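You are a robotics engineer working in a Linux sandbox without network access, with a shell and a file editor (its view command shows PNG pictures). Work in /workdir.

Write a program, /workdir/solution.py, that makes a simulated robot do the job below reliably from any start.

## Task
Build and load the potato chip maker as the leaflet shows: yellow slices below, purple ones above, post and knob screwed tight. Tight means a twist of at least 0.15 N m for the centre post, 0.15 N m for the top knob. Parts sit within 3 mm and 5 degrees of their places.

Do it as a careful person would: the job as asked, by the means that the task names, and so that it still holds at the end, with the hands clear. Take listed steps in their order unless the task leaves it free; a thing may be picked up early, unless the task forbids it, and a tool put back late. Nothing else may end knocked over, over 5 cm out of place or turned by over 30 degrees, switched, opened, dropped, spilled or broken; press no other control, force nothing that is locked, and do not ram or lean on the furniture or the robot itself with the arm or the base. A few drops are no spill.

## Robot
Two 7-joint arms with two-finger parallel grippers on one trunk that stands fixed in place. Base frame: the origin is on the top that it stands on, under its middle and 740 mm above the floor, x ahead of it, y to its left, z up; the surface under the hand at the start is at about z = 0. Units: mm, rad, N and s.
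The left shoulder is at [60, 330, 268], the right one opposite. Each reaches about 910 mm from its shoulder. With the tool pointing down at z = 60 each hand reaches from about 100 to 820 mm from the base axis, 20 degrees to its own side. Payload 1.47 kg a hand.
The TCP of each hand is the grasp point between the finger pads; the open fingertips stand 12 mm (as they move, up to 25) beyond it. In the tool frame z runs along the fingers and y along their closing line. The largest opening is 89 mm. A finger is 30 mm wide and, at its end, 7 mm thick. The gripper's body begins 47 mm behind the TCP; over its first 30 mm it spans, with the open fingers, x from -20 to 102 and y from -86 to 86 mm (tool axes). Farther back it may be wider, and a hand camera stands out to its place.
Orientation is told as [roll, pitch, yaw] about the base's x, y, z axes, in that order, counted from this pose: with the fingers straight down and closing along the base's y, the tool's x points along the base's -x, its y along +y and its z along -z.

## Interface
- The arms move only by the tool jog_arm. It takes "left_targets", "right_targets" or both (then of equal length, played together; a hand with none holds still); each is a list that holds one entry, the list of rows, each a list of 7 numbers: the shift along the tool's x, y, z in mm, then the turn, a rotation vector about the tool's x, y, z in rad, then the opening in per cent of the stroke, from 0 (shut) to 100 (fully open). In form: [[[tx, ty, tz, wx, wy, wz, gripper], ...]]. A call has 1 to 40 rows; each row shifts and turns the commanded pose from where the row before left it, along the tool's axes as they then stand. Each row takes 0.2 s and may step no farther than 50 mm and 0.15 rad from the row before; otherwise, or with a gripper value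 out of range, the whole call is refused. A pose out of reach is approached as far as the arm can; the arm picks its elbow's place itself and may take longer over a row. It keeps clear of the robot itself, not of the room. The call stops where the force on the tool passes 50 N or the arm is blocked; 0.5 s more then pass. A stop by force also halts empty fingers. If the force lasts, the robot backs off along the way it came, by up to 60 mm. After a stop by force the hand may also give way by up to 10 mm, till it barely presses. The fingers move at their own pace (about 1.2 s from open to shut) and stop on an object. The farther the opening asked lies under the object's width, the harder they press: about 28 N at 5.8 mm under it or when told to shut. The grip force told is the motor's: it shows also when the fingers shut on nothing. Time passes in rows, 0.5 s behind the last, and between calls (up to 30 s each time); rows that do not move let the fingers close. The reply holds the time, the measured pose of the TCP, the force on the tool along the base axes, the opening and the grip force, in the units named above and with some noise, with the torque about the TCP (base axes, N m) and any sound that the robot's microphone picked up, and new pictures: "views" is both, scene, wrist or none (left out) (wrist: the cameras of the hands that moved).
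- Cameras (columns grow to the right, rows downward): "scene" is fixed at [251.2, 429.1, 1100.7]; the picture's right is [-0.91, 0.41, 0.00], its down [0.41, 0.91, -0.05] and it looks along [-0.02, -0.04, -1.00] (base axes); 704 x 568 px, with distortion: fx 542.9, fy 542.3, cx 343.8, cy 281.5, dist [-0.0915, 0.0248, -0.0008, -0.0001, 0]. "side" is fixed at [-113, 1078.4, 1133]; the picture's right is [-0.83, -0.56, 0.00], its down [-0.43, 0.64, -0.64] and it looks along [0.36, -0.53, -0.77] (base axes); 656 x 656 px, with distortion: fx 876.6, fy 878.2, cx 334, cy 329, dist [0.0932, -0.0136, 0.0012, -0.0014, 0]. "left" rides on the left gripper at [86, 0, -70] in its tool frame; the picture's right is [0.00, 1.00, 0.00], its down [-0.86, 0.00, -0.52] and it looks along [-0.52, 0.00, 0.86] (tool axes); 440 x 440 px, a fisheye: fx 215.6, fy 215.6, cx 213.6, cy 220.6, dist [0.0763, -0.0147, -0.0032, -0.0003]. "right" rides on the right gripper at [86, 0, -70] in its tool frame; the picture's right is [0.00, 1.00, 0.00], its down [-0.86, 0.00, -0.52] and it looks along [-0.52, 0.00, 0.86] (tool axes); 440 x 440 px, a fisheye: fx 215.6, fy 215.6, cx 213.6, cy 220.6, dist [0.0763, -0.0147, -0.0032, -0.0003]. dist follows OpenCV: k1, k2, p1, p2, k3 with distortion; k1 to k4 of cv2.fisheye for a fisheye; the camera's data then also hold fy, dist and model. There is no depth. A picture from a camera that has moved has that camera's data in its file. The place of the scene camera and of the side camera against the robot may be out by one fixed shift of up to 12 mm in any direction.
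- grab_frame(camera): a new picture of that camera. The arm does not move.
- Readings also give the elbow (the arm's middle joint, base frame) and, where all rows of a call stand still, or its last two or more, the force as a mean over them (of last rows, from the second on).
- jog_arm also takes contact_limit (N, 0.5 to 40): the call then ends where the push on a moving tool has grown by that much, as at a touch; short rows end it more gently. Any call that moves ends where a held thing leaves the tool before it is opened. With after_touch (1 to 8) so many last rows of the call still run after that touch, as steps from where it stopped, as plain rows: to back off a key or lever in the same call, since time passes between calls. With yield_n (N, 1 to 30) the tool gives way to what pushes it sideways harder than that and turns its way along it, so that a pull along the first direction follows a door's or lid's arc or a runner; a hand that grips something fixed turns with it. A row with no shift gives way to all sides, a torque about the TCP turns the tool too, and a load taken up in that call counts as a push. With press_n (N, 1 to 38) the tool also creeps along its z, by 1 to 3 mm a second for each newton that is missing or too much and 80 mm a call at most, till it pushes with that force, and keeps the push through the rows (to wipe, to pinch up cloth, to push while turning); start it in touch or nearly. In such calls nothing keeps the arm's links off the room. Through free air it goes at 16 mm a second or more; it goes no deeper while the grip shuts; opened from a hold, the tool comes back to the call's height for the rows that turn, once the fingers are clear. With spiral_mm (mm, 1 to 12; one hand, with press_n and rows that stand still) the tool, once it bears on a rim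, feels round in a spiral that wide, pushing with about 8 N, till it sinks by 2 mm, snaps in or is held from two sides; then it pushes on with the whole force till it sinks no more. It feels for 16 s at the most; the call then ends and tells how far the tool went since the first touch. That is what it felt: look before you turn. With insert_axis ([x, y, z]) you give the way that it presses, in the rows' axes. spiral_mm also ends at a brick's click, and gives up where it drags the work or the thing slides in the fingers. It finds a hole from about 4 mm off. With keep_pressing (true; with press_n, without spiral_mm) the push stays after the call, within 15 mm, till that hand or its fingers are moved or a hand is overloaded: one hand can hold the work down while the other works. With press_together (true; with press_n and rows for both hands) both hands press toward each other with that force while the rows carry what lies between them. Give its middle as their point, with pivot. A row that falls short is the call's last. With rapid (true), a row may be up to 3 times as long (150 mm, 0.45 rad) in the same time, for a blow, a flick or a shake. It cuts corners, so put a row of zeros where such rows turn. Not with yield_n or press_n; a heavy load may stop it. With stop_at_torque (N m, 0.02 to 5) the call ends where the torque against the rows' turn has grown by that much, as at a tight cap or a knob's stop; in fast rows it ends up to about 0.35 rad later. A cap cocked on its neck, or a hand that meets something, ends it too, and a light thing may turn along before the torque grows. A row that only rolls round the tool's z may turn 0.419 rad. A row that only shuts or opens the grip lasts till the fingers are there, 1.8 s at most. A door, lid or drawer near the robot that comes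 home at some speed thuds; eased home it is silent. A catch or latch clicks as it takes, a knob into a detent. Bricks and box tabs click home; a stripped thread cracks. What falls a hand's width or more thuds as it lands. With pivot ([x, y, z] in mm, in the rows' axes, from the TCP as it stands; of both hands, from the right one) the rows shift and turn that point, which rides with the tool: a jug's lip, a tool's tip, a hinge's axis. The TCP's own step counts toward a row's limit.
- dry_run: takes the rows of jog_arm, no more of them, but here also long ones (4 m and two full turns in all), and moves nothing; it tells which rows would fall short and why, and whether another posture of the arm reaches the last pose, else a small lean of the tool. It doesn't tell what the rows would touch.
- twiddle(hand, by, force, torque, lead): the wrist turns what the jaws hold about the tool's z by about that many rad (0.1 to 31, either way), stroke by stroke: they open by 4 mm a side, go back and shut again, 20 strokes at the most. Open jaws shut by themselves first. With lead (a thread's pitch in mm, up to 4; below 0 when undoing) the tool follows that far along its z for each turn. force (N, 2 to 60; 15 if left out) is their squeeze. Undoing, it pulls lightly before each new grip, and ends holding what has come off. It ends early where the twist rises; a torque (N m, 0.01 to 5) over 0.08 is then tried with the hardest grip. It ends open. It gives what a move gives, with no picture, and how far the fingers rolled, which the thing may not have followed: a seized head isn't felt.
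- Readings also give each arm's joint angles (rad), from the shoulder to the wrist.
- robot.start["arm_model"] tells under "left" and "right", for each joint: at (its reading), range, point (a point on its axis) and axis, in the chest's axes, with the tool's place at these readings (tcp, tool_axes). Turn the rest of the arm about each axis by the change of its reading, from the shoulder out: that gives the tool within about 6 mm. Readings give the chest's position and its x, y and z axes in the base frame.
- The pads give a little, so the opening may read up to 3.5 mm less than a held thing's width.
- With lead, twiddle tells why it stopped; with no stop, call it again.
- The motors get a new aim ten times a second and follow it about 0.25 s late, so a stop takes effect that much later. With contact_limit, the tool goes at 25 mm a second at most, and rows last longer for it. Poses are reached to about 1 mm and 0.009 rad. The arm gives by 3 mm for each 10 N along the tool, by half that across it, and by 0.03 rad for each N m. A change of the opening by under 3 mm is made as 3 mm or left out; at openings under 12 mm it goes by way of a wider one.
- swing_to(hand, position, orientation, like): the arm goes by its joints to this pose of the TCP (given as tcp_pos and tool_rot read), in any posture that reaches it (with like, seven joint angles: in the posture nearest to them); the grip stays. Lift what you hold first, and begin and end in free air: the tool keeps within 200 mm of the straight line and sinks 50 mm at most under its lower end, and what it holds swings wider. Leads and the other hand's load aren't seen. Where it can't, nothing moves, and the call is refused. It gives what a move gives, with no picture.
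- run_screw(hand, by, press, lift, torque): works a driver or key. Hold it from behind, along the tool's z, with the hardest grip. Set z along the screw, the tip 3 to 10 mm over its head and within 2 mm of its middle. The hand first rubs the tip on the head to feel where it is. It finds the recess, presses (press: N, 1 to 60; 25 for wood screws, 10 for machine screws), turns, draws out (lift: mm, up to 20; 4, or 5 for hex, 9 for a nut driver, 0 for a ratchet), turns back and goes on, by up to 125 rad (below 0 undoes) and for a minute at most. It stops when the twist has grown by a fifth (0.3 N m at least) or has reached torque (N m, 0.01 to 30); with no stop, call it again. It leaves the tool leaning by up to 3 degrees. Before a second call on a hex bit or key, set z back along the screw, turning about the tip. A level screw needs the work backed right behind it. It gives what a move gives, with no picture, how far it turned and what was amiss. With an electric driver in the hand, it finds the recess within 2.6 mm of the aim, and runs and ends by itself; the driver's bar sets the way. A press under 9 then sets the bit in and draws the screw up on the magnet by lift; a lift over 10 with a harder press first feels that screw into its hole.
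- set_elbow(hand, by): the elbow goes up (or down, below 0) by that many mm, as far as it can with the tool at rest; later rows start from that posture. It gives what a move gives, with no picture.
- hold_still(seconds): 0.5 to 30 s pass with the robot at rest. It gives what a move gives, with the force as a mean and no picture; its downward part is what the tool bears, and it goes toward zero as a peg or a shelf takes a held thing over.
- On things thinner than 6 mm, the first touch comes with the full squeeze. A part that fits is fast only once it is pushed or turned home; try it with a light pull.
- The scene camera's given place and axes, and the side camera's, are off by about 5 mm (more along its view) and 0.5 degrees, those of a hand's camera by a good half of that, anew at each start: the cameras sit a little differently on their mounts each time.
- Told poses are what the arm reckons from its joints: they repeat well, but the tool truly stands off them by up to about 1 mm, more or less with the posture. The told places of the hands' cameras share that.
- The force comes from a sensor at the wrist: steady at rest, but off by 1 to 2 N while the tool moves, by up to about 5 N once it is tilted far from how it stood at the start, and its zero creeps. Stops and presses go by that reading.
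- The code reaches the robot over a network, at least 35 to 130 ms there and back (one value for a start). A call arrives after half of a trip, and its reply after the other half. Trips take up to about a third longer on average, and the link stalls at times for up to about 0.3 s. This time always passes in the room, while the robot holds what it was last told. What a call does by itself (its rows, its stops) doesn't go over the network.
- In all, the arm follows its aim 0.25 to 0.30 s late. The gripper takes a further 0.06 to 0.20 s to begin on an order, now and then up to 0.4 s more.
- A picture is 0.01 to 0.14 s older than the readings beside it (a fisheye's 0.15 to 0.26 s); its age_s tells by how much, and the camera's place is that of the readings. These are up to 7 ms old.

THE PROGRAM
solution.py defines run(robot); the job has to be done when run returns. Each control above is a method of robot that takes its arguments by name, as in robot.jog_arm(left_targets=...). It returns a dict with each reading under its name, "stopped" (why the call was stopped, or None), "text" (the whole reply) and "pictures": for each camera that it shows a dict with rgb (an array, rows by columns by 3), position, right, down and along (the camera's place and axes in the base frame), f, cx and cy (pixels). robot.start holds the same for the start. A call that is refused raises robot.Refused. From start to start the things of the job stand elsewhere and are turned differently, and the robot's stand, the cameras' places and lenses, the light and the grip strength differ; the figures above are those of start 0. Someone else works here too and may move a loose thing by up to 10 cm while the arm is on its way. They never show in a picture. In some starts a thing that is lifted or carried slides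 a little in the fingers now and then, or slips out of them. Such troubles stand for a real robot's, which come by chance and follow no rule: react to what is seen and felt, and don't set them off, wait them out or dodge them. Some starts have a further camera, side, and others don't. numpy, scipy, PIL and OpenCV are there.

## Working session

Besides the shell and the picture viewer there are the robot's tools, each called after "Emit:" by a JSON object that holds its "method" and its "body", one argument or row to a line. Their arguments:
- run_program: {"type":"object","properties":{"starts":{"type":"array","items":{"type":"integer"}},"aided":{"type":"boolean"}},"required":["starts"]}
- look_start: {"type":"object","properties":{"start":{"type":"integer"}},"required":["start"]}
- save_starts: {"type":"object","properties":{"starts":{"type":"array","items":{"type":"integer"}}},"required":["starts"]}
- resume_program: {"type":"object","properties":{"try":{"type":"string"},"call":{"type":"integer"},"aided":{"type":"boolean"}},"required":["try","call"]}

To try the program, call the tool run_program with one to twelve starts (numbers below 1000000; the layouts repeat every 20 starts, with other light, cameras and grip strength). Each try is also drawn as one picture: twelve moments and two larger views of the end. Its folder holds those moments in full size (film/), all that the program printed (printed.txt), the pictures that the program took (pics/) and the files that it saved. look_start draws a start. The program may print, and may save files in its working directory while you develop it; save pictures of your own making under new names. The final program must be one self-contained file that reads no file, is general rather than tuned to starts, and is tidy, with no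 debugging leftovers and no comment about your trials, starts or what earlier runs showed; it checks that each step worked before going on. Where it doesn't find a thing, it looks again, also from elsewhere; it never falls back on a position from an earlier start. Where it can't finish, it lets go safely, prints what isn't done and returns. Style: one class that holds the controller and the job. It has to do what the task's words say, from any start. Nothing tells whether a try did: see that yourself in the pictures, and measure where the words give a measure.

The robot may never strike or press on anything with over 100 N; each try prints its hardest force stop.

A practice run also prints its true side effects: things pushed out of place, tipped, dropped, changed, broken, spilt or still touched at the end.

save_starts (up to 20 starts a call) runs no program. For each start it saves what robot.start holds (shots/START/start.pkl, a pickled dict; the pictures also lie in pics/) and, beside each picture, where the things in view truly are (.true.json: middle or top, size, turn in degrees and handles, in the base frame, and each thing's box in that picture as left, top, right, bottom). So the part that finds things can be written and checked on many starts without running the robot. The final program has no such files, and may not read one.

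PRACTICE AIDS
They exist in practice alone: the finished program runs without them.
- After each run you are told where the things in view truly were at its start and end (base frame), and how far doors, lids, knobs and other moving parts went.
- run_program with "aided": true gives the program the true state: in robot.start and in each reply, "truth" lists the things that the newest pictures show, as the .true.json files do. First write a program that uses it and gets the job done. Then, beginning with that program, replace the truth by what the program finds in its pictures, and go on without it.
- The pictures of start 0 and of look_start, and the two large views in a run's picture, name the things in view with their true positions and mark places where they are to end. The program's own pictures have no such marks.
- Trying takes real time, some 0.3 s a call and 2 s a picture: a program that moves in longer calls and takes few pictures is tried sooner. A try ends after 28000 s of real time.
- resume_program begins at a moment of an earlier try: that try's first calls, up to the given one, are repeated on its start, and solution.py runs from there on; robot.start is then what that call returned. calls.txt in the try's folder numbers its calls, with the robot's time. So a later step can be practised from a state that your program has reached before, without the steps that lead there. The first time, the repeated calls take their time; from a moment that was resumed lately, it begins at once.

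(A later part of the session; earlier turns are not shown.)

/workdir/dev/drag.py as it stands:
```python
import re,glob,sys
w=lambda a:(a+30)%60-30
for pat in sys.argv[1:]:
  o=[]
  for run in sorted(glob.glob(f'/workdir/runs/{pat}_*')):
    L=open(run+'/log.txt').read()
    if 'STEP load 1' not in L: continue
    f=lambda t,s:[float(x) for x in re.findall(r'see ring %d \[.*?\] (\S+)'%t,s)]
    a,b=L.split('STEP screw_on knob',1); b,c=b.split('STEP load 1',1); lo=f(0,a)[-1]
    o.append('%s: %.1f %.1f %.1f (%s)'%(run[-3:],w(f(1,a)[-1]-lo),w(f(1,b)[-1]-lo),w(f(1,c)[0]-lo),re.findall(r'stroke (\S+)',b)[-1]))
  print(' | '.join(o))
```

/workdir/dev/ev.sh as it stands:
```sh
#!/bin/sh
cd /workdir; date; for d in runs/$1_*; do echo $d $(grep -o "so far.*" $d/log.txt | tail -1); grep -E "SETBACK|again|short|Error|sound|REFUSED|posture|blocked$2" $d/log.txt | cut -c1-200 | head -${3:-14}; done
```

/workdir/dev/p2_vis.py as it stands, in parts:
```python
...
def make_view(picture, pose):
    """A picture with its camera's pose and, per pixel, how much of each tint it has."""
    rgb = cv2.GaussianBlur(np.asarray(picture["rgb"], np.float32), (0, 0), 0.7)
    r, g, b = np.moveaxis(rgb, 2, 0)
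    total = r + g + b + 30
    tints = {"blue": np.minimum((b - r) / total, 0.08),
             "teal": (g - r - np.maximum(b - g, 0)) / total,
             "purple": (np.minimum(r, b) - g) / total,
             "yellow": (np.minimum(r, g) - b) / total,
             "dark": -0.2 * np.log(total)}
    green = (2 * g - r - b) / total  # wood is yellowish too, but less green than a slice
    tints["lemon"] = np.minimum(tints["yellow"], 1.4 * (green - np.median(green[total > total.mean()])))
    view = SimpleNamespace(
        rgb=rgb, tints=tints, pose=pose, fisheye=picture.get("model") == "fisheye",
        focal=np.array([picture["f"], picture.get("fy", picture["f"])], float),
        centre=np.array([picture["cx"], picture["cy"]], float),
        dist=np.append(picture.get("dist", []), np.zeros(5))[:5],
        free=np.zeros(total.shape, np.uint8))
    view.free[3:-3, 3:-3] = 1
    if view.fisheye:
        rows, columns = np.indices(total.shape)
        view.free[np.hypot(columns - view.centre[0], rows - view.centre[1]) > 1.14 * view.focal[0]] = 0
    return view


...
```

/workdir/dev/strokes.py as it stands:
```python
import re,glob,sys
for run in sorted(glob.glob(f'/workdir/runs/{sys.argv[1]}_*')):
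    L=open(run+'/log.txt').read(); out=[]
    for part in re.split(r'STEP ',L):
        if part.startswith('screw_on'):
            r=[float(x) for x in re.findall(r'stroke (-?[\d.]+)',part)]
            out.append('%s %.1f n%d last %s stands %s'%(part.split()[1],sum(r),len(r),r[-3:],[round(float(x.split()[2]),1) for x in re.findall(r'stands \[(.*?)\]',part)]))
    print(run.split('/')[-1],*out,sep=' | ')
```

Emit:
{"method": "run_program", "body": {
  "starts": [240,242,243,247,251,256,246,249,244,253]
}}

```text
start 240: the program ran to its end; ended at 809 s after 509 calls; force stops 0; side effects: none; picture: runs/031_start240/film.png
truly, at the start (base frame, mm): drip dish middle [322.0, 311.0, 21.0], turned 58.0 degrees; slotted ring middle [239.0, -54.0, 13.0], turned -89.0 degrees; yellow potato slice middle [214.0, 578.0, 28.0], turned -93.0 degrees; yellow potato slice middle [258.0, 576.0, 28.0], turned -93.0 degrees; yellow potato slice middle [302.0, 574.0, 28.0], turned -93.0 degrees; yellow potato slice middle [346.0, 571.0, 28.0], turned -93.0 degrees; yellow potato slice middle [390.0, 569.0, 28.0], turned -93.0 degrees; yellow potato slice middle [434.0, 566.0, 28.0], turned -93.0 degrees; slotted ring middle [389.0, 37.0, 13.0], turned -89.0 degrees; purple potato slice middle [218.0, 658.0, 28.0], turned -93.0 degrees; purple potato slice middle [262.0, 656.0, 28.0], turned -93.0 degrees; purple potato slice middle [306.0, 653.0, 28.0], turned -93.0 degrees; purple potato slice middle [350.0, 651.0, 28.0], turned -93.0 degrees; purple potato slice middle [394.0, 649.0, 28.0], turned -93.0 degrees; purple potato slice middle [438.0, 646.0, 28.0], turned -93.0 degrees; centre post middle [405.0, -93.0, 49.0], turned 91.0 degrees
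truly, at the end (base frame, mm): drip dish middle [322.0, 311.0, 21.0], turned 58.0 degrees; slotted ring middle [322.0, 311.0, 19.0], turned -34.0 degrees; yellow potato slice middle [368.0, 332.0, 35.0], turned -154.0 degrees; yellow potato slice middle [365.0, 282.0, 35.0], turned 147.0 degrees; yellow potato slice middle [319.0, 260.0, 35.0], turned 86.0 degrees; yellow potato slice middle [326.0, 362.0, 35.0], turned -94.0 degrees; yellow potato slice middle [279.0, 289.0, 35.0], turned -155.0 degrees; yellow potato slice middle [282.0, 337.0, 35.0], turned 146.0 degrees; slotted ring middle [322.0, 310.0, 95.0], turned -34.0 degrees; purple potato slice middle [364.0, 282.0, 111.0], turned 146.0 degrees; purple potato slice middle [368.0, 332.0, 111.0], turned -154.0 degrees; purple potato slice middle [319.0, 259.0, 111.0], turned 87.0 degrees; purple potato slice middle [326.0, 361.0, 111.0], turned -94.0 degrees; purple potato slice middle [278.0, 288.0, 111.0], turned -153.0 degrees; purple potato slice middle [281.0, 337.0, 111.0], turned 146.0 degrees; centre post middle [322.0, 311.0, 72.0], turned 142.0 degrees

start 242: the program ran to its end; ended at 921 s after 558 calls; force stops 0; side effects: none; picture: runs/031_start242/film.png
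truly, at the start (base frame, mm): drip dish middle [326.0, -33.0, 21.0], turned -166.0 degrees; slotted ring middle [243.0, -446.0, 13.0], turned -79.0 degrees; yellow potato slice middle [217.0, 248.0, 28.0], turned -85.0 degrees; yellow potato slice middle [261.0, 252.0, 28.0], turned -85.0 degrees; yellow potato slice middle [305.0, 256.0, 28.0], turned -85.0 degrees; yellow potato slice middle [349.0, 259.0, 28.0], turned -85.0 degrees; yellow potato slice middle [393.0, 263.0, 28.0], turned -85.0 degrees; yellow potato slice middle [437.0, 267.0, 28.0], turned -85.0 degrees; slotted ring middle [373.0, -329.0, 13.0], turned -79.0 degrees; purple potato slice middle [211.0, 328.0, 28.0], turned -85.0 degrees; purple potato slice middle [254.0, 332.0, 28.0], turned -85.0 degrees; purple potato slice middle [298.0, 335.0, 28.0], turned -85.0 degrees; purple potato slice middle [342.0, 339.0, 28.0], turned -85.0 degrees; purple potato slice middle [386.0, 343.0, 28.0], turned -85.0 degrees; purple potato slice middle [430.0, 346.0, 28.0], turned -85.0 degrees; centre post middle [412.0, -453.0, 49.0], turned 101.0 degrees
truly, at the end (base frame, mm): drip dish middle [326.0, -32.0, 21.0], turned -166.0 degrees; slotted ring middle [325.0, -31.0, 19.0], turned 37.0 degrees; yellow potato slice middle [372.0, -51.0, 35.0], turned -23.0 degrees; yellow potato slice middle [332.0, -83.0, 35.0], turned -83.0 degrees; yellow potato slice middle [284.0, -61.0, 35.0], turned 37.0 degrees; yellow potato slice middle [365.0, -2.0, 35.0], turned 36.0 degrees; yellow potato slice middle [279.0, -11.0, 35.0], turned -23.0 degrees; yellow potato slice middle [319.0, 19.0, 35.0], turned -83.0 degrees; slotted ring middle [326.0, -32.0, 95.0], turned -24.0 degrees; purple potato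 slice middle [373.0, -52.0, 111.0], turned 156.0 degrees; purple potato slice middle [332.0, -82.0, 111.0], turned -83.0 degrees; purple potato slice middle [284.0, -62.0, 111.0], turned 36.0 degrees; purple potato slice middle [366.0, -2.0, 111.0], turned 36.0 degrees; purple potato slice middle [321.0, 20.0, 111.0], turned -83.0 degrees; purple potato slice middle [279.0, -11.0, 111.0], turned -24.0 degrees; centre post middle [326.0, -32.0, 72.0], turned -175.0 degrees

start 243: the program ran to its end; ended at 844 s after 517 calls; force stops 0; side effects: none; picture: runs/031_start243/film.png
truly, at the start (base frame, mm): drip dish middle [284.0, 331.0, 21.0], turned -132.0 degrees; slotted ring middle [181.0, -161.0, 13.0], turned -89.0 degrees; yellow potato slice middle [178.0, 624.0, 28.0], turned -96.0 degrees; yellow potato slice middle [222.0, 619.0, 28.0], turned -96.0 degrees; yellow potato slice middle [265.0, 615.0, 28.0], turned -96.0 degrees; yellow potato slice middle [309.0, 610.0, 28.0], turned -96.0 degrees; yellow potato slice middle [353.0, 606.0, 28.0], turned -96.0 degrees; yellow potato slice middle [397.0, 601.0, 28.0], turned -96.0 degrees; slotted ring middle [329.0, -68.0, 13.0], turned -89.0 degrees; purple potato slice middle [186.0, 704.0, 28.0], turned -96.0 degrees; purple potato slice middle [230.0, 699.0, 28.0], turned -96.0 degrees; purple potato slice middle [274.0, 694.0, 28.0], turned -96.0 degrees; purple potato slice middle [317.0, 690.0, 28.0], turned -96.0 degrees; purple potato slice middle [361.0, 685.0, 28.0], turned -96.0 degrees; purple potato slice middle [405.0, 681.0, 28.0], turned -96.0 degrees; centre post middle [346.0, -198.0, 49.0], turned 91.0 degrees
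truly, at the end (base frame, mm): drip dish middle [282.0, 332.0, 21.0], turned -132.0 degrees; slotted ring middle [283.0, 332.0, 19.0], turned -29.0 degrees; yellow potato slice middle [327.0, 358.0, 35.0], turned -149.0 degrees; yellow potato slice middle [328.0, 307.0, 35.0], turned 151.0 degrees; yellow potato slice middle [284.0, 281.0, 35.0], turned 90.0 degrees; yellow potato slice middle [283.0, 382.0, 35.0], turned -89.0 degrees; yellow potato slice middle [241.0, 355.0, 35.0], turned 151.0 degrees; yellow potato slice middle [239.0, 305.0, 35.0], turned -149.0 degrees; slotted ring middle [283.0, 332.0, 95.0], turned -26.0 degrees; purple potato slice middle [329.0, 310.0, 111.0], turned 154.0 degrees; purple potato slice middle [325.0, 361.0, 111.0], turned -146.0 degrees; purple potato slice middle [286.0, 281.0, 111.0], turned 94.0 degrees; purple potato slice middle [279.0, 382.0, 111.0], turned -86.0 degrees; purple potato slice middle [241.0, 305.0, 111.0], turned -146.0 degrees; purple potato slice middle [239.0, 353.0, 111.0], turned 154.0 degrees; centre post middle [282.0, 332.0, 72.0], turned 128.0 degrees

start 247: the program ran to its end; ended at 865 s after 536 calls; force stops 0; side effects: none; picture: runs/031_start247/film.png
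truly, at the start (base frame, mm): drip dish middle [338.0, -75.0, 21.0], turned -14.0 degrees; slotted ring middle [259.0, -514.0, 13.0], turned -85.0 degrees; yellow potato slice middle [215.0, 209.0, 28.0], turned -83.0 degrees; yellow potato slice middle [259.0, 215.0, 28.0], turned -83.0 degrees; yellow potato slice middle [302.0, 220.0, 28.0], turned -83.0 degrees; yellow potato slice middle [346.0, 225.0, 28.0], turned -83.0 degrees; yellow potato slice middle [390.0, 231.0, 28.0], turned -83.0 degrees; yellow potato slice middle [433.0, 236.0, 28.0], turned -83.0 degrees; slotted ring middle [401.0, -412.0, 13.0], turned -85.0 degrees; purple potato slice middle [205.0, 288.0, 28.0], turned -83.0 degrees; purple potato slice middle [249.0, 294.0, 28.0], turned -83.0 degrees; purple potato slice middle [292.0, 299.0, 28.0], turned -83.0 degrees; purple potato slice middle [336.0, 305.0, 28.0], turned -83.0 degrees; purple potato slice middle [380.0, 310.0, 28.0], turned -83.0 degrees; purple potato slice middle [423.0, 316.0, 28.0], turned -83.0 degrees; centre post middle [427.0, -540.0, 49.0], turned 95.0 degrees
truly, at the end (base frame, mm): drip dish middle [339.0, -74.0, 21.0], turned -14.0 degrees; slotted ring middle [338.0, -73.0, 95.0], turned 37.0 degrees; yellow potato slice middle [382.0, -93.0, 35.0], turned -24.0 degrees; yellow potato slice middle [297.0, -102.0, 35.0], turned 36.0 degrees; yellow potato slice middle [379.0, -44.0, 35.0], turned 35.0 degrees; yellow potato slice middle [293.0, -51.0, 35.0], turned -25.0 degrees; yellow potato slice middle [333.0, -22.0, 35.0], turned -85.0 degrees; slotted ring middle [339.0, -73.0, 19.0], turned -25.0 degrees; purple potato slice middle [345.0, -125.0, 111.0], turned 97.0 degrees; purple potato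 slice middle [385.0, -93.0, 111.0], turned -23.0 degrees; purple potato slice middle [297.0, -104.0, 111.0], turned 37.0 degrees; purple potato slice middle [377.0, -43.0, 111.0], turned 37.0 degrees; purple potato slice middle [291.0, -53.0, 111.0], turned -23.0 degrees; purple potato slice middle [332.0, -22.0, 111.0], turned -83.0 degrees; centre post middle [339.0, -74.0, 72.0], turned 147.0 degrees; top knob middle [339.0, -74.0, 118.0], turned 149.0 degrees

start 251: the program ran to its end; ended at 839 s after 539 calls; force stops 0; side effects: none; picture: runs/031_start251/film.png
truly, at the start (base frame, mm): drip dish middle [340.0, 137.0, 21.0], turned 78.0 degrees; slotted ring middle [234.0, -412.0, 13.0], turned -87.0 degrees; yellow potato slice middle [226.0, 325.0, 28.0], turned -88.0 degrees; yellow potato slice middle [270.0, 326.0, 28.0], turned -88.0 degrees; yellow potato slice middle [313.0, 328.0, 28.0], turned -88.0 degrees; yellow potato slice middle [357.0, 329.0, 28.0], turned -88.0 degrees; yellow potato slice middle [401.0, 331.0, 28.0], turned -88.0 degrees; yellow potato slice middle [445.0, 332.0, 28.0], turned -88.0 degrees; slotted ring middle [380.0, -316.0, 13.0], turned -87.0 degrees; purple potato slice middle [223.0, 405.0, 28.0], turned -88.0 degrees; purple potato slice middle [267.0, 406.0, 28.0], turned -88.0 degrees; purple potato slice middle [311.0, 407.0, 28.0], turned -88.0 degrees; purple potato slice middle [355.0, 409.0, 28.0], turned -88.0 degrees; purple potato slice middle [399.0, 410.0, 28.0], turned -88.0 degrees; purple potato slice middle [443.0, 412.0, 28.0], turned -88.0 degrees; centre post middle [401.0, -445.0, 49.0], turned 93.0 degrees
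truly, at the end (base frame, mm): drip dish middle [339.0, 137.0, 21.0], turned 78.0 degrees; slotted ring middle [340.0, 138.0, 19.0], turned -3.0 degrees; yellow potato slice middle [363.0, 92.0, 35.0], turned 117.0 degrees; yellow potato slice middle [390.0, 136.0, 35.0], turned -3.0 degrees; yellow potato slice middle [314.0, 97.0, 35.0], turned -123.0 degrees; yellow potato slice middle [367.0, 179.0, 35.0], turned 56.0 degrees; yellow potato slice middle [289.0, 141.0, 35.0], turned -4.0 degrees; yellow potato slice middle [318.0, 182.0, 35.0], turned -63.0 degrees; slotted ring middle [340.0, 138.0, 95.0], turned -64.0 degrees; purple potato slice middle [363.0, 91.0, 111.0], turned 117.0 degrees; purple potato slice middle [389.0, 134.0, 111.0], turned 176.0 degrees; purple potato slice middle [312.0, 95.0, 111.0], turned 56.0 degrees; purple potato slice middle [368.0, 179.0, 111.0], turned -123.0 degrees; purple potato slice middle [291.0, 141.0, 111.0], turned 176.0 degrees; purple potato slice middle [319.0, 181.0, 111.0], turned 116.0 degrees; centre post middle [339.0, 137.0, 72.0], turned 175.0 degrees

start 256: the program ran to its end; ended at 810 s after 494 calls; force stops 0; side effects: none; picture: runs/031_start256/film.png
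truly, at the start (base frame, mm): drip dish middle [285.0, 307.0, 21.0], turned -11.0 degrees; slotted ring middle [167.0, -130.0, 13.0], turned -88.0 degrees; yellow potato slice middle [179.0, 522.0, 28.0], turned -81.0 degrees; yellow potato slice middle [222.0, 529.0, 28.0], turned -81.0 degrees; yellow potato slice middle [265.0, 536.0, 28.0], turned -81.0 degrees; yellow potato slice middle [309.0, 543.0, 28.0], turned -81.0 degrees; yellow potato slice middle [352.0, 550.0, 28.0], turned -81.0 degrees; yellow potato slice middle [396.0, 557.0, 28.0], turned -81.0 degrees; slotted ring middle [315.0, -36.0, 13.0], turned -88.0 degrees; purple potato slice middle [166.0, 601.0, 28.0], turned -81.0 degrees; purple potato slice middle [209.0, 608.0, 28.0], turned -81.0 degrees; purple potato slice middle [253.0, 615.0, 28.0], turned -81.0 degrees; purple potato slice middle [296.0, 622.0, 28.0], turned -81.0 degrees; purple potato slice middle [340.0, 629.0, 28.0], turned -81.0 degrees; purple potato slice middle [383.0, 636.0, 28.0], turned -81.0 degrees; centre post middle [334.0, -165.0, 49.0], turned 92.0 degrees
truly, at the end (base frame, mm): drip dish middle [284.0, 307.0, 21.0], turned -10.0 degrees; slotted ring middle [284.0, 307.0, 95.0], turned -93.0 degrees; yellow potato slice middle [326.0, 278.0, 35.0], turned 145.0 degrees; yellow potato slice middle [331.0, 329.0, 35.0], turned -156.0 degrees; yellow potato slice middle [290.0, 358.0, 35.0], turned -95.0 degrees; yellow potato slice middle [280.0, 257.0, 35.0], turned 85.0 degrees; yellow potato slice middle [242.0, 337.0, 35.0], turned 145.0 degrees; yellow potato slice middle [239.0, 285.0, 35.0], turned -155.0 degrees; slotted ring middle [285.0, 307.0, 19.0], turned -35.0 degrees; purple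 potato slice middle [327.0, 280.0, 111.0], turned 148.0 degrees; purple potato slice middle [329.0, 331.0, 111.0], turned -153.0 degrees; purple potato slice middle [281.0, 257.0, 111.0], turned 88.0 degrees; purple potato slice middle [286.0, 358.0, 111.0], turned -93.0 degrees; purple potato slice middle [238.0, 284.0, 111.0], turned -153.0 degrees; purple potato slice middle [242.0, 334.0, 111.0], turned 147.0 degrees; top knob middle [284.0, 307.0, 118.0], turned 148.0 degrees

start 246: the program ran to its end; ended at 936 s after 571 calls; force stops 0; side effects: none; picture: runs/031_start246/film.png
truly, at the start (base frame, mm): drip dish middle [289.0, -122.0, 21.0], turned 165.0 degrees; slotted ring middle [158.0, -586.0, 13.0], turned -104.0 degrees; yellow potato slice middle [190.0, 77.0, 28.0], turned -92.0 degrees; yellow potato slice middle [234.0, 75.0, 28.0], turned -92.0 degrees; yellow potato slice middle [278.0, 74.0, 28.0], turned -92.0 degrees; yellow potato slice middle [322.0, 73.0, 28.0], turned -92.0 degrees; yellow potato slice middle [366.0, 72.0, 28.0], turned -92.0 degrees; yellow potato slice middle [410.0, 71.0, 28.0], turned -92.0 degrees; slotted ring middle [325.0, -535.0, 13.0], turned -104.0 degrees; purple potato slice middle [192.0, 157.0, 28.0], turned -92.0 degrees; purple potato slice middle [236.0, 155.0, 28.0], turned -92.0 degrees; purple potato slice middle [280.0, 154.0, 28.0], turned -92.0 degrees; purple potato slice middle [324.0, 153.0, 28.0], turned -92.0 degrees; purple potato slice middle [368.0, 152.0, 28.0], turned -92.0 degrees; purple potato slice middle [412.0, 151.0, 28.0], turned -92.0 degrees; centre post middle [308.0, -665.0, 49.0], turned 76.0 degrees
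truly, at the end (base frame, mm): drip dish middle [289.0, -121.0, 21.0], turned 165.0 degrees; slotted ring middle [288.0, -122.0, 19.0], turned 27.0 degrees; yellow potato slice middle [285.0, -170.0, 35.0], turned -93.0 degrees; yellow potato slice middle [329.0, -148.0, 35.0], turned -33.0 degrees; yellow potato slice middle [242.0, -144.0, 35.0], turned 27.0 degrees; yellow potato slice middle [332.0, -99.0, 35.0], turned 27.0 degrees; yellow potato slice middle [246.0, -94.0, 35.0], turned -33.0 degrees; yellow potato slice middle [291.0, -72.0, 35.0], turned -93.0 degrees; slotted ring middle [289.0, -121.0, 95.0], turned 26.0 degrees; purple potato slice middle [329.0, -147.0, 111.0], turned -34.0 degrees; purple potato slice middle [286.0, -169.0, 111.0], turned -94.0 degrees; purple potato slice middle [333.0, -100.0, 111.0], turned 25.0 degrees; purple potato slice middle [242.0, -144.0, 111.0], turned 26.0 degrees; purple potato slice middle [293.0, -70.0, 111.0], turned -94.0 degrees; purple potato slice middle [246.0, -92.0, 111.0], turned -34.0 degrees; centre post middle [289.0, -121.0, 72.0], turned 164.0 degrees
Setback: the yellow slice slipped out of the fingers.
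Setback: the fingers met something on their way round the ring.

start 249: the program ran to its end; ended at 934 s after 580 calls; force stops 0; side effects: none; picture: runs/031_start249/film.png
truly, at the start (base frame, mm): drip dish middle [357.0, 194.0, 21.0], turned -19.0 degrees; slotted ring middle [270.0, -244.0, 13.0], turned -100.0 degrees; yellow potato slice middle [226.0, 488.0, 28.0], turned -101.0 degrees; yellow potato slice middle [269.0, 480.0, 28.0], turned -101.0 degrees; yellow potato slice middle [312.0, 471.0, 28.0], turned -101.0 degrees; yellow potato slice middle [355.0, 463.0, 28.0], turned -101.0 degrees; yellow potato slice middle [399.0, 455.0, 28.0], turned -101.0 degrees; yellow potato slice middle [442.0, 447.0, 28.0], turned -101.0 degrees; slotted ring middle [434.0, -183.0, 13.0], turned -100.0 degrees; purple potato slice middle [241.0, 566.0, 28.0], turned -101.0 degrees; purple potato slice middle [284.0, 558.0, 28.0], turned -101.0 degrees; purple potato slice middle [327.0, 550.0, 28.0], turned -101.0 degrees; purple potato slice middle [370.0, 542.0, 28.0], turned -101.0 degrees; purple potato slice middle [413.0, 533.0, 28.0], turned -101.0 degrees; purple potato slice middle [457.0, 525.0, 28.0], turned -101.0 degrees; centre post middle [425.0, -313.0, 49.0], turned 80.0 degrees
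truly, at the end (base frame, mm): drip dish middle [356.0, 196.0, 21.0], turned -20.0 degrees; slotted ring middle [357.0, 195.0, 95.0], turned -56.0 degrees; yellow potato slice middle [384.0, 153.0, 35.0], turned 125.0 degrees; yellow potato slice middle [406.0, 198.0, 35.0], turned -176.0 degrees; yellow potato slice middle [334.0, 148.0, 35.0], turned 65.0 degrees; yellow potato slice middle [378.0, 241.0, 35.0], turned -116.0 degrees; yellow potato slice middle [307.0, 191.0, 35.0], turned -175.0 degrees; yellow potato slice middle [328.0, 235.0, 35.0], turned 125.0 degrees; slotted ring middle [356.0, 195.0, 19.0], turned -55.0 degrees; purple potato slice middle [407.0, 199.0, 111.0], turned -176.0 degrees; purple potato slice middle [386.0, 153.0, 111.0], turned 125.0 degrees; purple potato slice middle [380.0, 241.0, 111.0], turned -116.0 degrees; purple potato slice middle [336.0, 150.0, 111.0], turned 65.0 degrees; purple potato slice middle [329.0, 236.0, 111.0], turned 125.0 degrees; purple potato slice middle [309.0, 192.0, 111.0], turned -176.0 degrees; centre post middle [356.0, 196.0, 72.0], turned 132.0 degrees

start 244: the program ran to its end; ended at 898 s after 569 calls; force stops 0; side effects: none; picture: runs/031_start244/film.png
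truly, at the start (base frame, mm): drip dish middle [342.0, 1.0, 21.0], turned -159.0 degrees; slotted ring middle [269.0, -412.0, 13.0], turned -92.0 degrees; yellow potato slice middle [224.0, 361.0, 28.0], turned -108.0 degrees; yellow potato slice middle [266.0, 347.0, 28.0], turned -108.0 degrees; yellow potato slice middle [308.0, 334.0, 28.0], turned -108.0 degrees; yellow potato slice middle [350.0, 321.0, 28.0], turned -108.0 degrees; yellow potato slice middle [392.0, 307.0, 28.0], turned -108.0 degrees; yellow potato slice middle [433.0, 294.0, 28.0], turned -108.0 degrees; slotted ring middle [422.0, -327.0, 13.0], turned -92.0 degrees; purple potato slice middle [248.0, 437.0, 28.0], turned -108.0 degrees; purple potato slice middle [290.0, 424.0, 28.0], turned -108.0 degrees; purple potato slice middle [332.0, 410.0, 28.0], turned -108.0 degrees; purple potato slice middle [374.0, 397.0, 28.0], turned -108.0 degrees; purple potato slice middle [416.0, 383.0, 28.0], turned -108.0 degrees; purple potato slice middle [458.0, 370.0, 28.0], turned -108.0 degrees; centre post middle [432.0, -458.0, 49.0], turned 88.0 degrees
truly, at the end (base frame, mm): drip dish middle [342.0, 1.0, 21.0], turned -159.0 degrees; slotted ring middle [342.0, 1.0, 95.0], turned -18.0 degrees; yellow potato slice middle [392.0, -16.0, 35.0], turned 161.0 degrees; yellow potato slice middle [353.0, -47.0, 35.0], turned 101.0 degrees; yellow potato slice middle [304.0, -32.0, 35.0], turned 41.0 degrees; yellow potato slice middle [381.0, 34.0, 35.0], turned -139.0 degrees; yellow potato slice middle [297.0, 17.0, 35.0], turned 161.0 degrees; yellow potato slice middle [333.0, 49.0, 35.0], turned 101.0 degrees; slotted ring middle [343.0, 1.0, 19.0], turned -19.0 degrees; purple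 potato slice middle [353.0, -47.0, 111.0], turned 102.0 degrees; purple potato slice middle [391.0, -15.0, 111.0], turned 163.0 degrees; purple potato slice middle [304.0, -34.0, 111.0], turned 42.0 degrees; purple potato slice middle [381.0, 35.0, 111.0], turned -137.0 degrees; purple potato slice middle [296.0, 15.0, 111.0], turned 163.0 degrees; purple potato slice middle [332.0, 48.0, 111.0], turned 103.0 degrees; centre post middle [342.0, 1.0, 72.0], turned 170.0 degrees

start 253: the program ran to its end; ended at 902 s after 559 calls; force stops 0; side effects: none; picture: runs/031_start253/film.png
truly, at the start (base frame, mm): drip dish middle [332.0, 117.0, 21.0], turned -17.0 degrees; slotted ring middle [226.0, -305.0, 13.0], turned -91.0 degrees; yellow potato slice middle [230.0, 372.0, 28.0], turned -75.0 degrees; yellow potato slice middle [273.0, 384.0, 28.0], turned -75.0 degrees; yellow potato slice middle [315.0, 395.0, 28.0], turned -75.0 degrees; yellow potato slice middle [358.0, 406.0, 28.0], turned -75.0 degrees; yellow potato slice middle [400.0, 418.0, 28.0], turned -75.0 degrees; yellow potato slice middle [443.0, 429.0, 28.0], turned -75.0 degrees; slotted ring middle [378.0, -218.0, 13.0], turned -91.0 degrees; purple potato slice middle [210.0, 450.0, 28.0], turned -75.0 degrees; purple potato slice middle [252.0, 461.0, 28.0], turned -75.0 degrees; purple potato slice middle [295.0, 472.0, 28.0], turned -75.0 degrees; purple potato slice middle [337.0, 484.0, 28.0], turned -75.0 degrees; purple potato slice middle [380.0, 495.0, 28.0], turned -75.0 degrees; purple potato slice middle [422.0, 506.0, 28.0], turned -75.0 degrees; centre post middle [390.0, -348.0, 49.0], turned 89.0 degrees
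truly, at the end (base frame, mm): drip dish middle [332.0, 118.0, 21.0], turned -18.0 degrees; slotted ring middle [333.0, 118.0, 19.0], turned -67.0 degrees; yellow potato slice middle [353.0, 71.0, 35.0], turned 113.0 degrees; yellow potato slice middle [384.0, 112.0, 35.0], turned -7.0 degrees; yellow potato slice middle [304.0, 79.0, 35.0], turned -127.0 degrees; yellow potato slice middle [362.0, 159.0, 35.0], turned 53.0 degrees; yellow potato slice middle [283.0, 125.0, 35.0], turned -7.0 degrees; yellow potato slice middle [313.0, 164.0, 35.0], turned -68.0 degrees; slotted ring middle [333.0, 118.0, 95.0], turned -65.0 degrees; purple potato slice middle [354.0, 75.0, 111.0], turned 115.0 degrees; purple potato slice middle [385.0, 113.0, 111.0], turned 174.0 degrees; purple potato slice middle [304.0, 76.0, 111.0], turned 54.0 degrees; purple potato slice middle [363.0, 160.0, 111.0], turned -125.0 degrees; purple potato slice middle [285.0, 123.0, 111.0], turned 175.0 degrees; purple potato slice middle [314.0, 162.0, 111.0], turned 114.0 degrees; centre post middle [332.0, 118.0, 72.0], turned 141.0 degrees
```

```bash
cd /workdir/dev; ./ev.sh 031 "|stray|righting" 10 | sed 's/array//g;s/np.float32//g' | cut -c1-150; python3 strokes.py 031; python3 drag.py 031
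```

```text
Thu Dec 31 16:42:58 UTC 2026
runs/031_start240
runs/031_start242
[202 318.8] again dish [(([326.4, -33.1,  -1.5]), 1.0, 0.69)]
runs/031_start243
runs/031_start244
runs/031_start246
[95 149.2] SETBACK the yellow slice slipped out of the fingers
[295 481.4] SETBACK the fingers met something on their way round the ring
runs/031_start247
runs/031_start249
runs/031_start251
runs/031_start253
runs/031_start256
031_start240 | post 18.9 n8 last [1.98, 1.24, 0.01] stands [37.5, 28.5] | knob 38.3 n14 last [1.97, 1.45, 0.23] stands [110.0, 103.5]
031_start242 | post 18.9 n8 last [1.97, 1.25, 0.01] stands [36.5, 27.7] | knob 37.8 n14 last [1.98, 1.19, 0.03] stands [110.5, 103.5]
031_start243 | post 19.2 n8 last [1.97, 1.53, 0.01] stands [36.1, 28.0] | knob 37.9 n14 last [1.98, 1.28, 0.05] stands [110.0, 103.5]
031_start244 | post 19.1 n8 last [1.98, 1.27, 0.07] stands [35.1, 27.4] | knob 37.8 n14 last [1.98, 1.2, 0.03] stands [109.4, 103.1]
031_start246 | post 19.0 n8 last [1.98, 1.27, 0.03] stands [35.3, 27.8] | knob 38.2 n14 last [1.98, 1.4, 0.17] stands [110.3, 103.5]
031_start247 | post 19.0 n8 last [1.98, 1.25, 0.03] stands [36.5, 28.5] | knob 37.8 n14 last [1.98, 1.18, 0.01] stands [110.4, 103.5]
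031_start249 | post 19.0 n8 last [1.98, 1.27, 0.02] stands [36.8, 28.5] | knob 38.0 n14 last [1.98, 1.43, 0.03] stands [110.2, 103.9]
031_start251 | post 19.0 n8 last [1.98, 1.27, 0.02] stands [36.4, 28.2] | knob 37.9 n14 last [1.98, 1.3, 0.03] stands [110.7, 104.1]
031_start253 | post 19.0 n8 last [1.97, 1.25, 0.02] stands [37.2, 28.7] | knob 37.8 n14 last [1.98, 1.2, 0.03] stands [112.1, 104.6]
031_start256 | post 19.0 n8 last [1.98, 1.26, 0.01] stands [37.2, 27.7] | knob 37.9 n14 last [1.98, 1.35, 0.02] stands [110.2, 103.5]
240: 3.0 3.1 0.3 (0.23) | 242: 2.7 2.7 -0.3 (0.03) | 243: 3.3 3.4 3.1 (0.05) | 244: 2.8 3.3 1.7 (0.03) | 246: 2.9 3.0 -0.8 (0.17) | 247: 2.7 2.8 1.7 (0.01) | 249: 2.8 2.8 -1.4 (0.03) | 251: 3.3 3.3 -0.4 (0.03) | 253: 3.4 3.2 0.7 (0.03) | 256: 2.6 2.6 2.6 (0.02)
```

```bash
cd /workdir/dev; cat final.py; python3 final.py; wc -l /workdir/solution.py; grep -c leans ../runs/031_start247/log.txt; grep leans ../runs/031_start247/log.txt | head -20
```

```text
# builds the final solution.py: no log lines, no wrapper
import re,py_compile
t=''.join(open('/workdir/dev/'+f).read() for f in ('p1_head.py','p2_vis.py','p3_job.py'))
t=t.replace('    def log(self, *words):\n        pass\n\n','')
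t=''.join(l for l in t.splitlines(True) if not l.strip().startswith('self.log('))
t=re.sub(r'\n+(# -{60,} \w)',r'\n\n\n\1',t)
assert 'self.log' not in t and max(map(len,t.splitlines()))<=120
open('/workdir/solution.py','w').write(t); py_compile.compile('/workdir/solution.py',doraise=True); print(len(t.splitlines()),'lines')
1517 lines
1517 /workdir/solution.py
7
[38 61.5] leans [None, None, None, None, None, None]
[39 62.6] leans [None, None, None, None, None, None]
[167 244.7] leans [-0.013, 0.0, -0.004, 0.022, 0.022, -0.013]
[260 414.7] leans [-0.013, 0.0, -0.004, 0.017, 0.026, -0.013]
[290 461.8] leans [None, None, None, None, None, None]
[417 691.1] leans [None, None, None, None, None, None]
[533 859.7] leans [0.0, 0.004, 0.009, 0.013, -0.013, 0.004]
```

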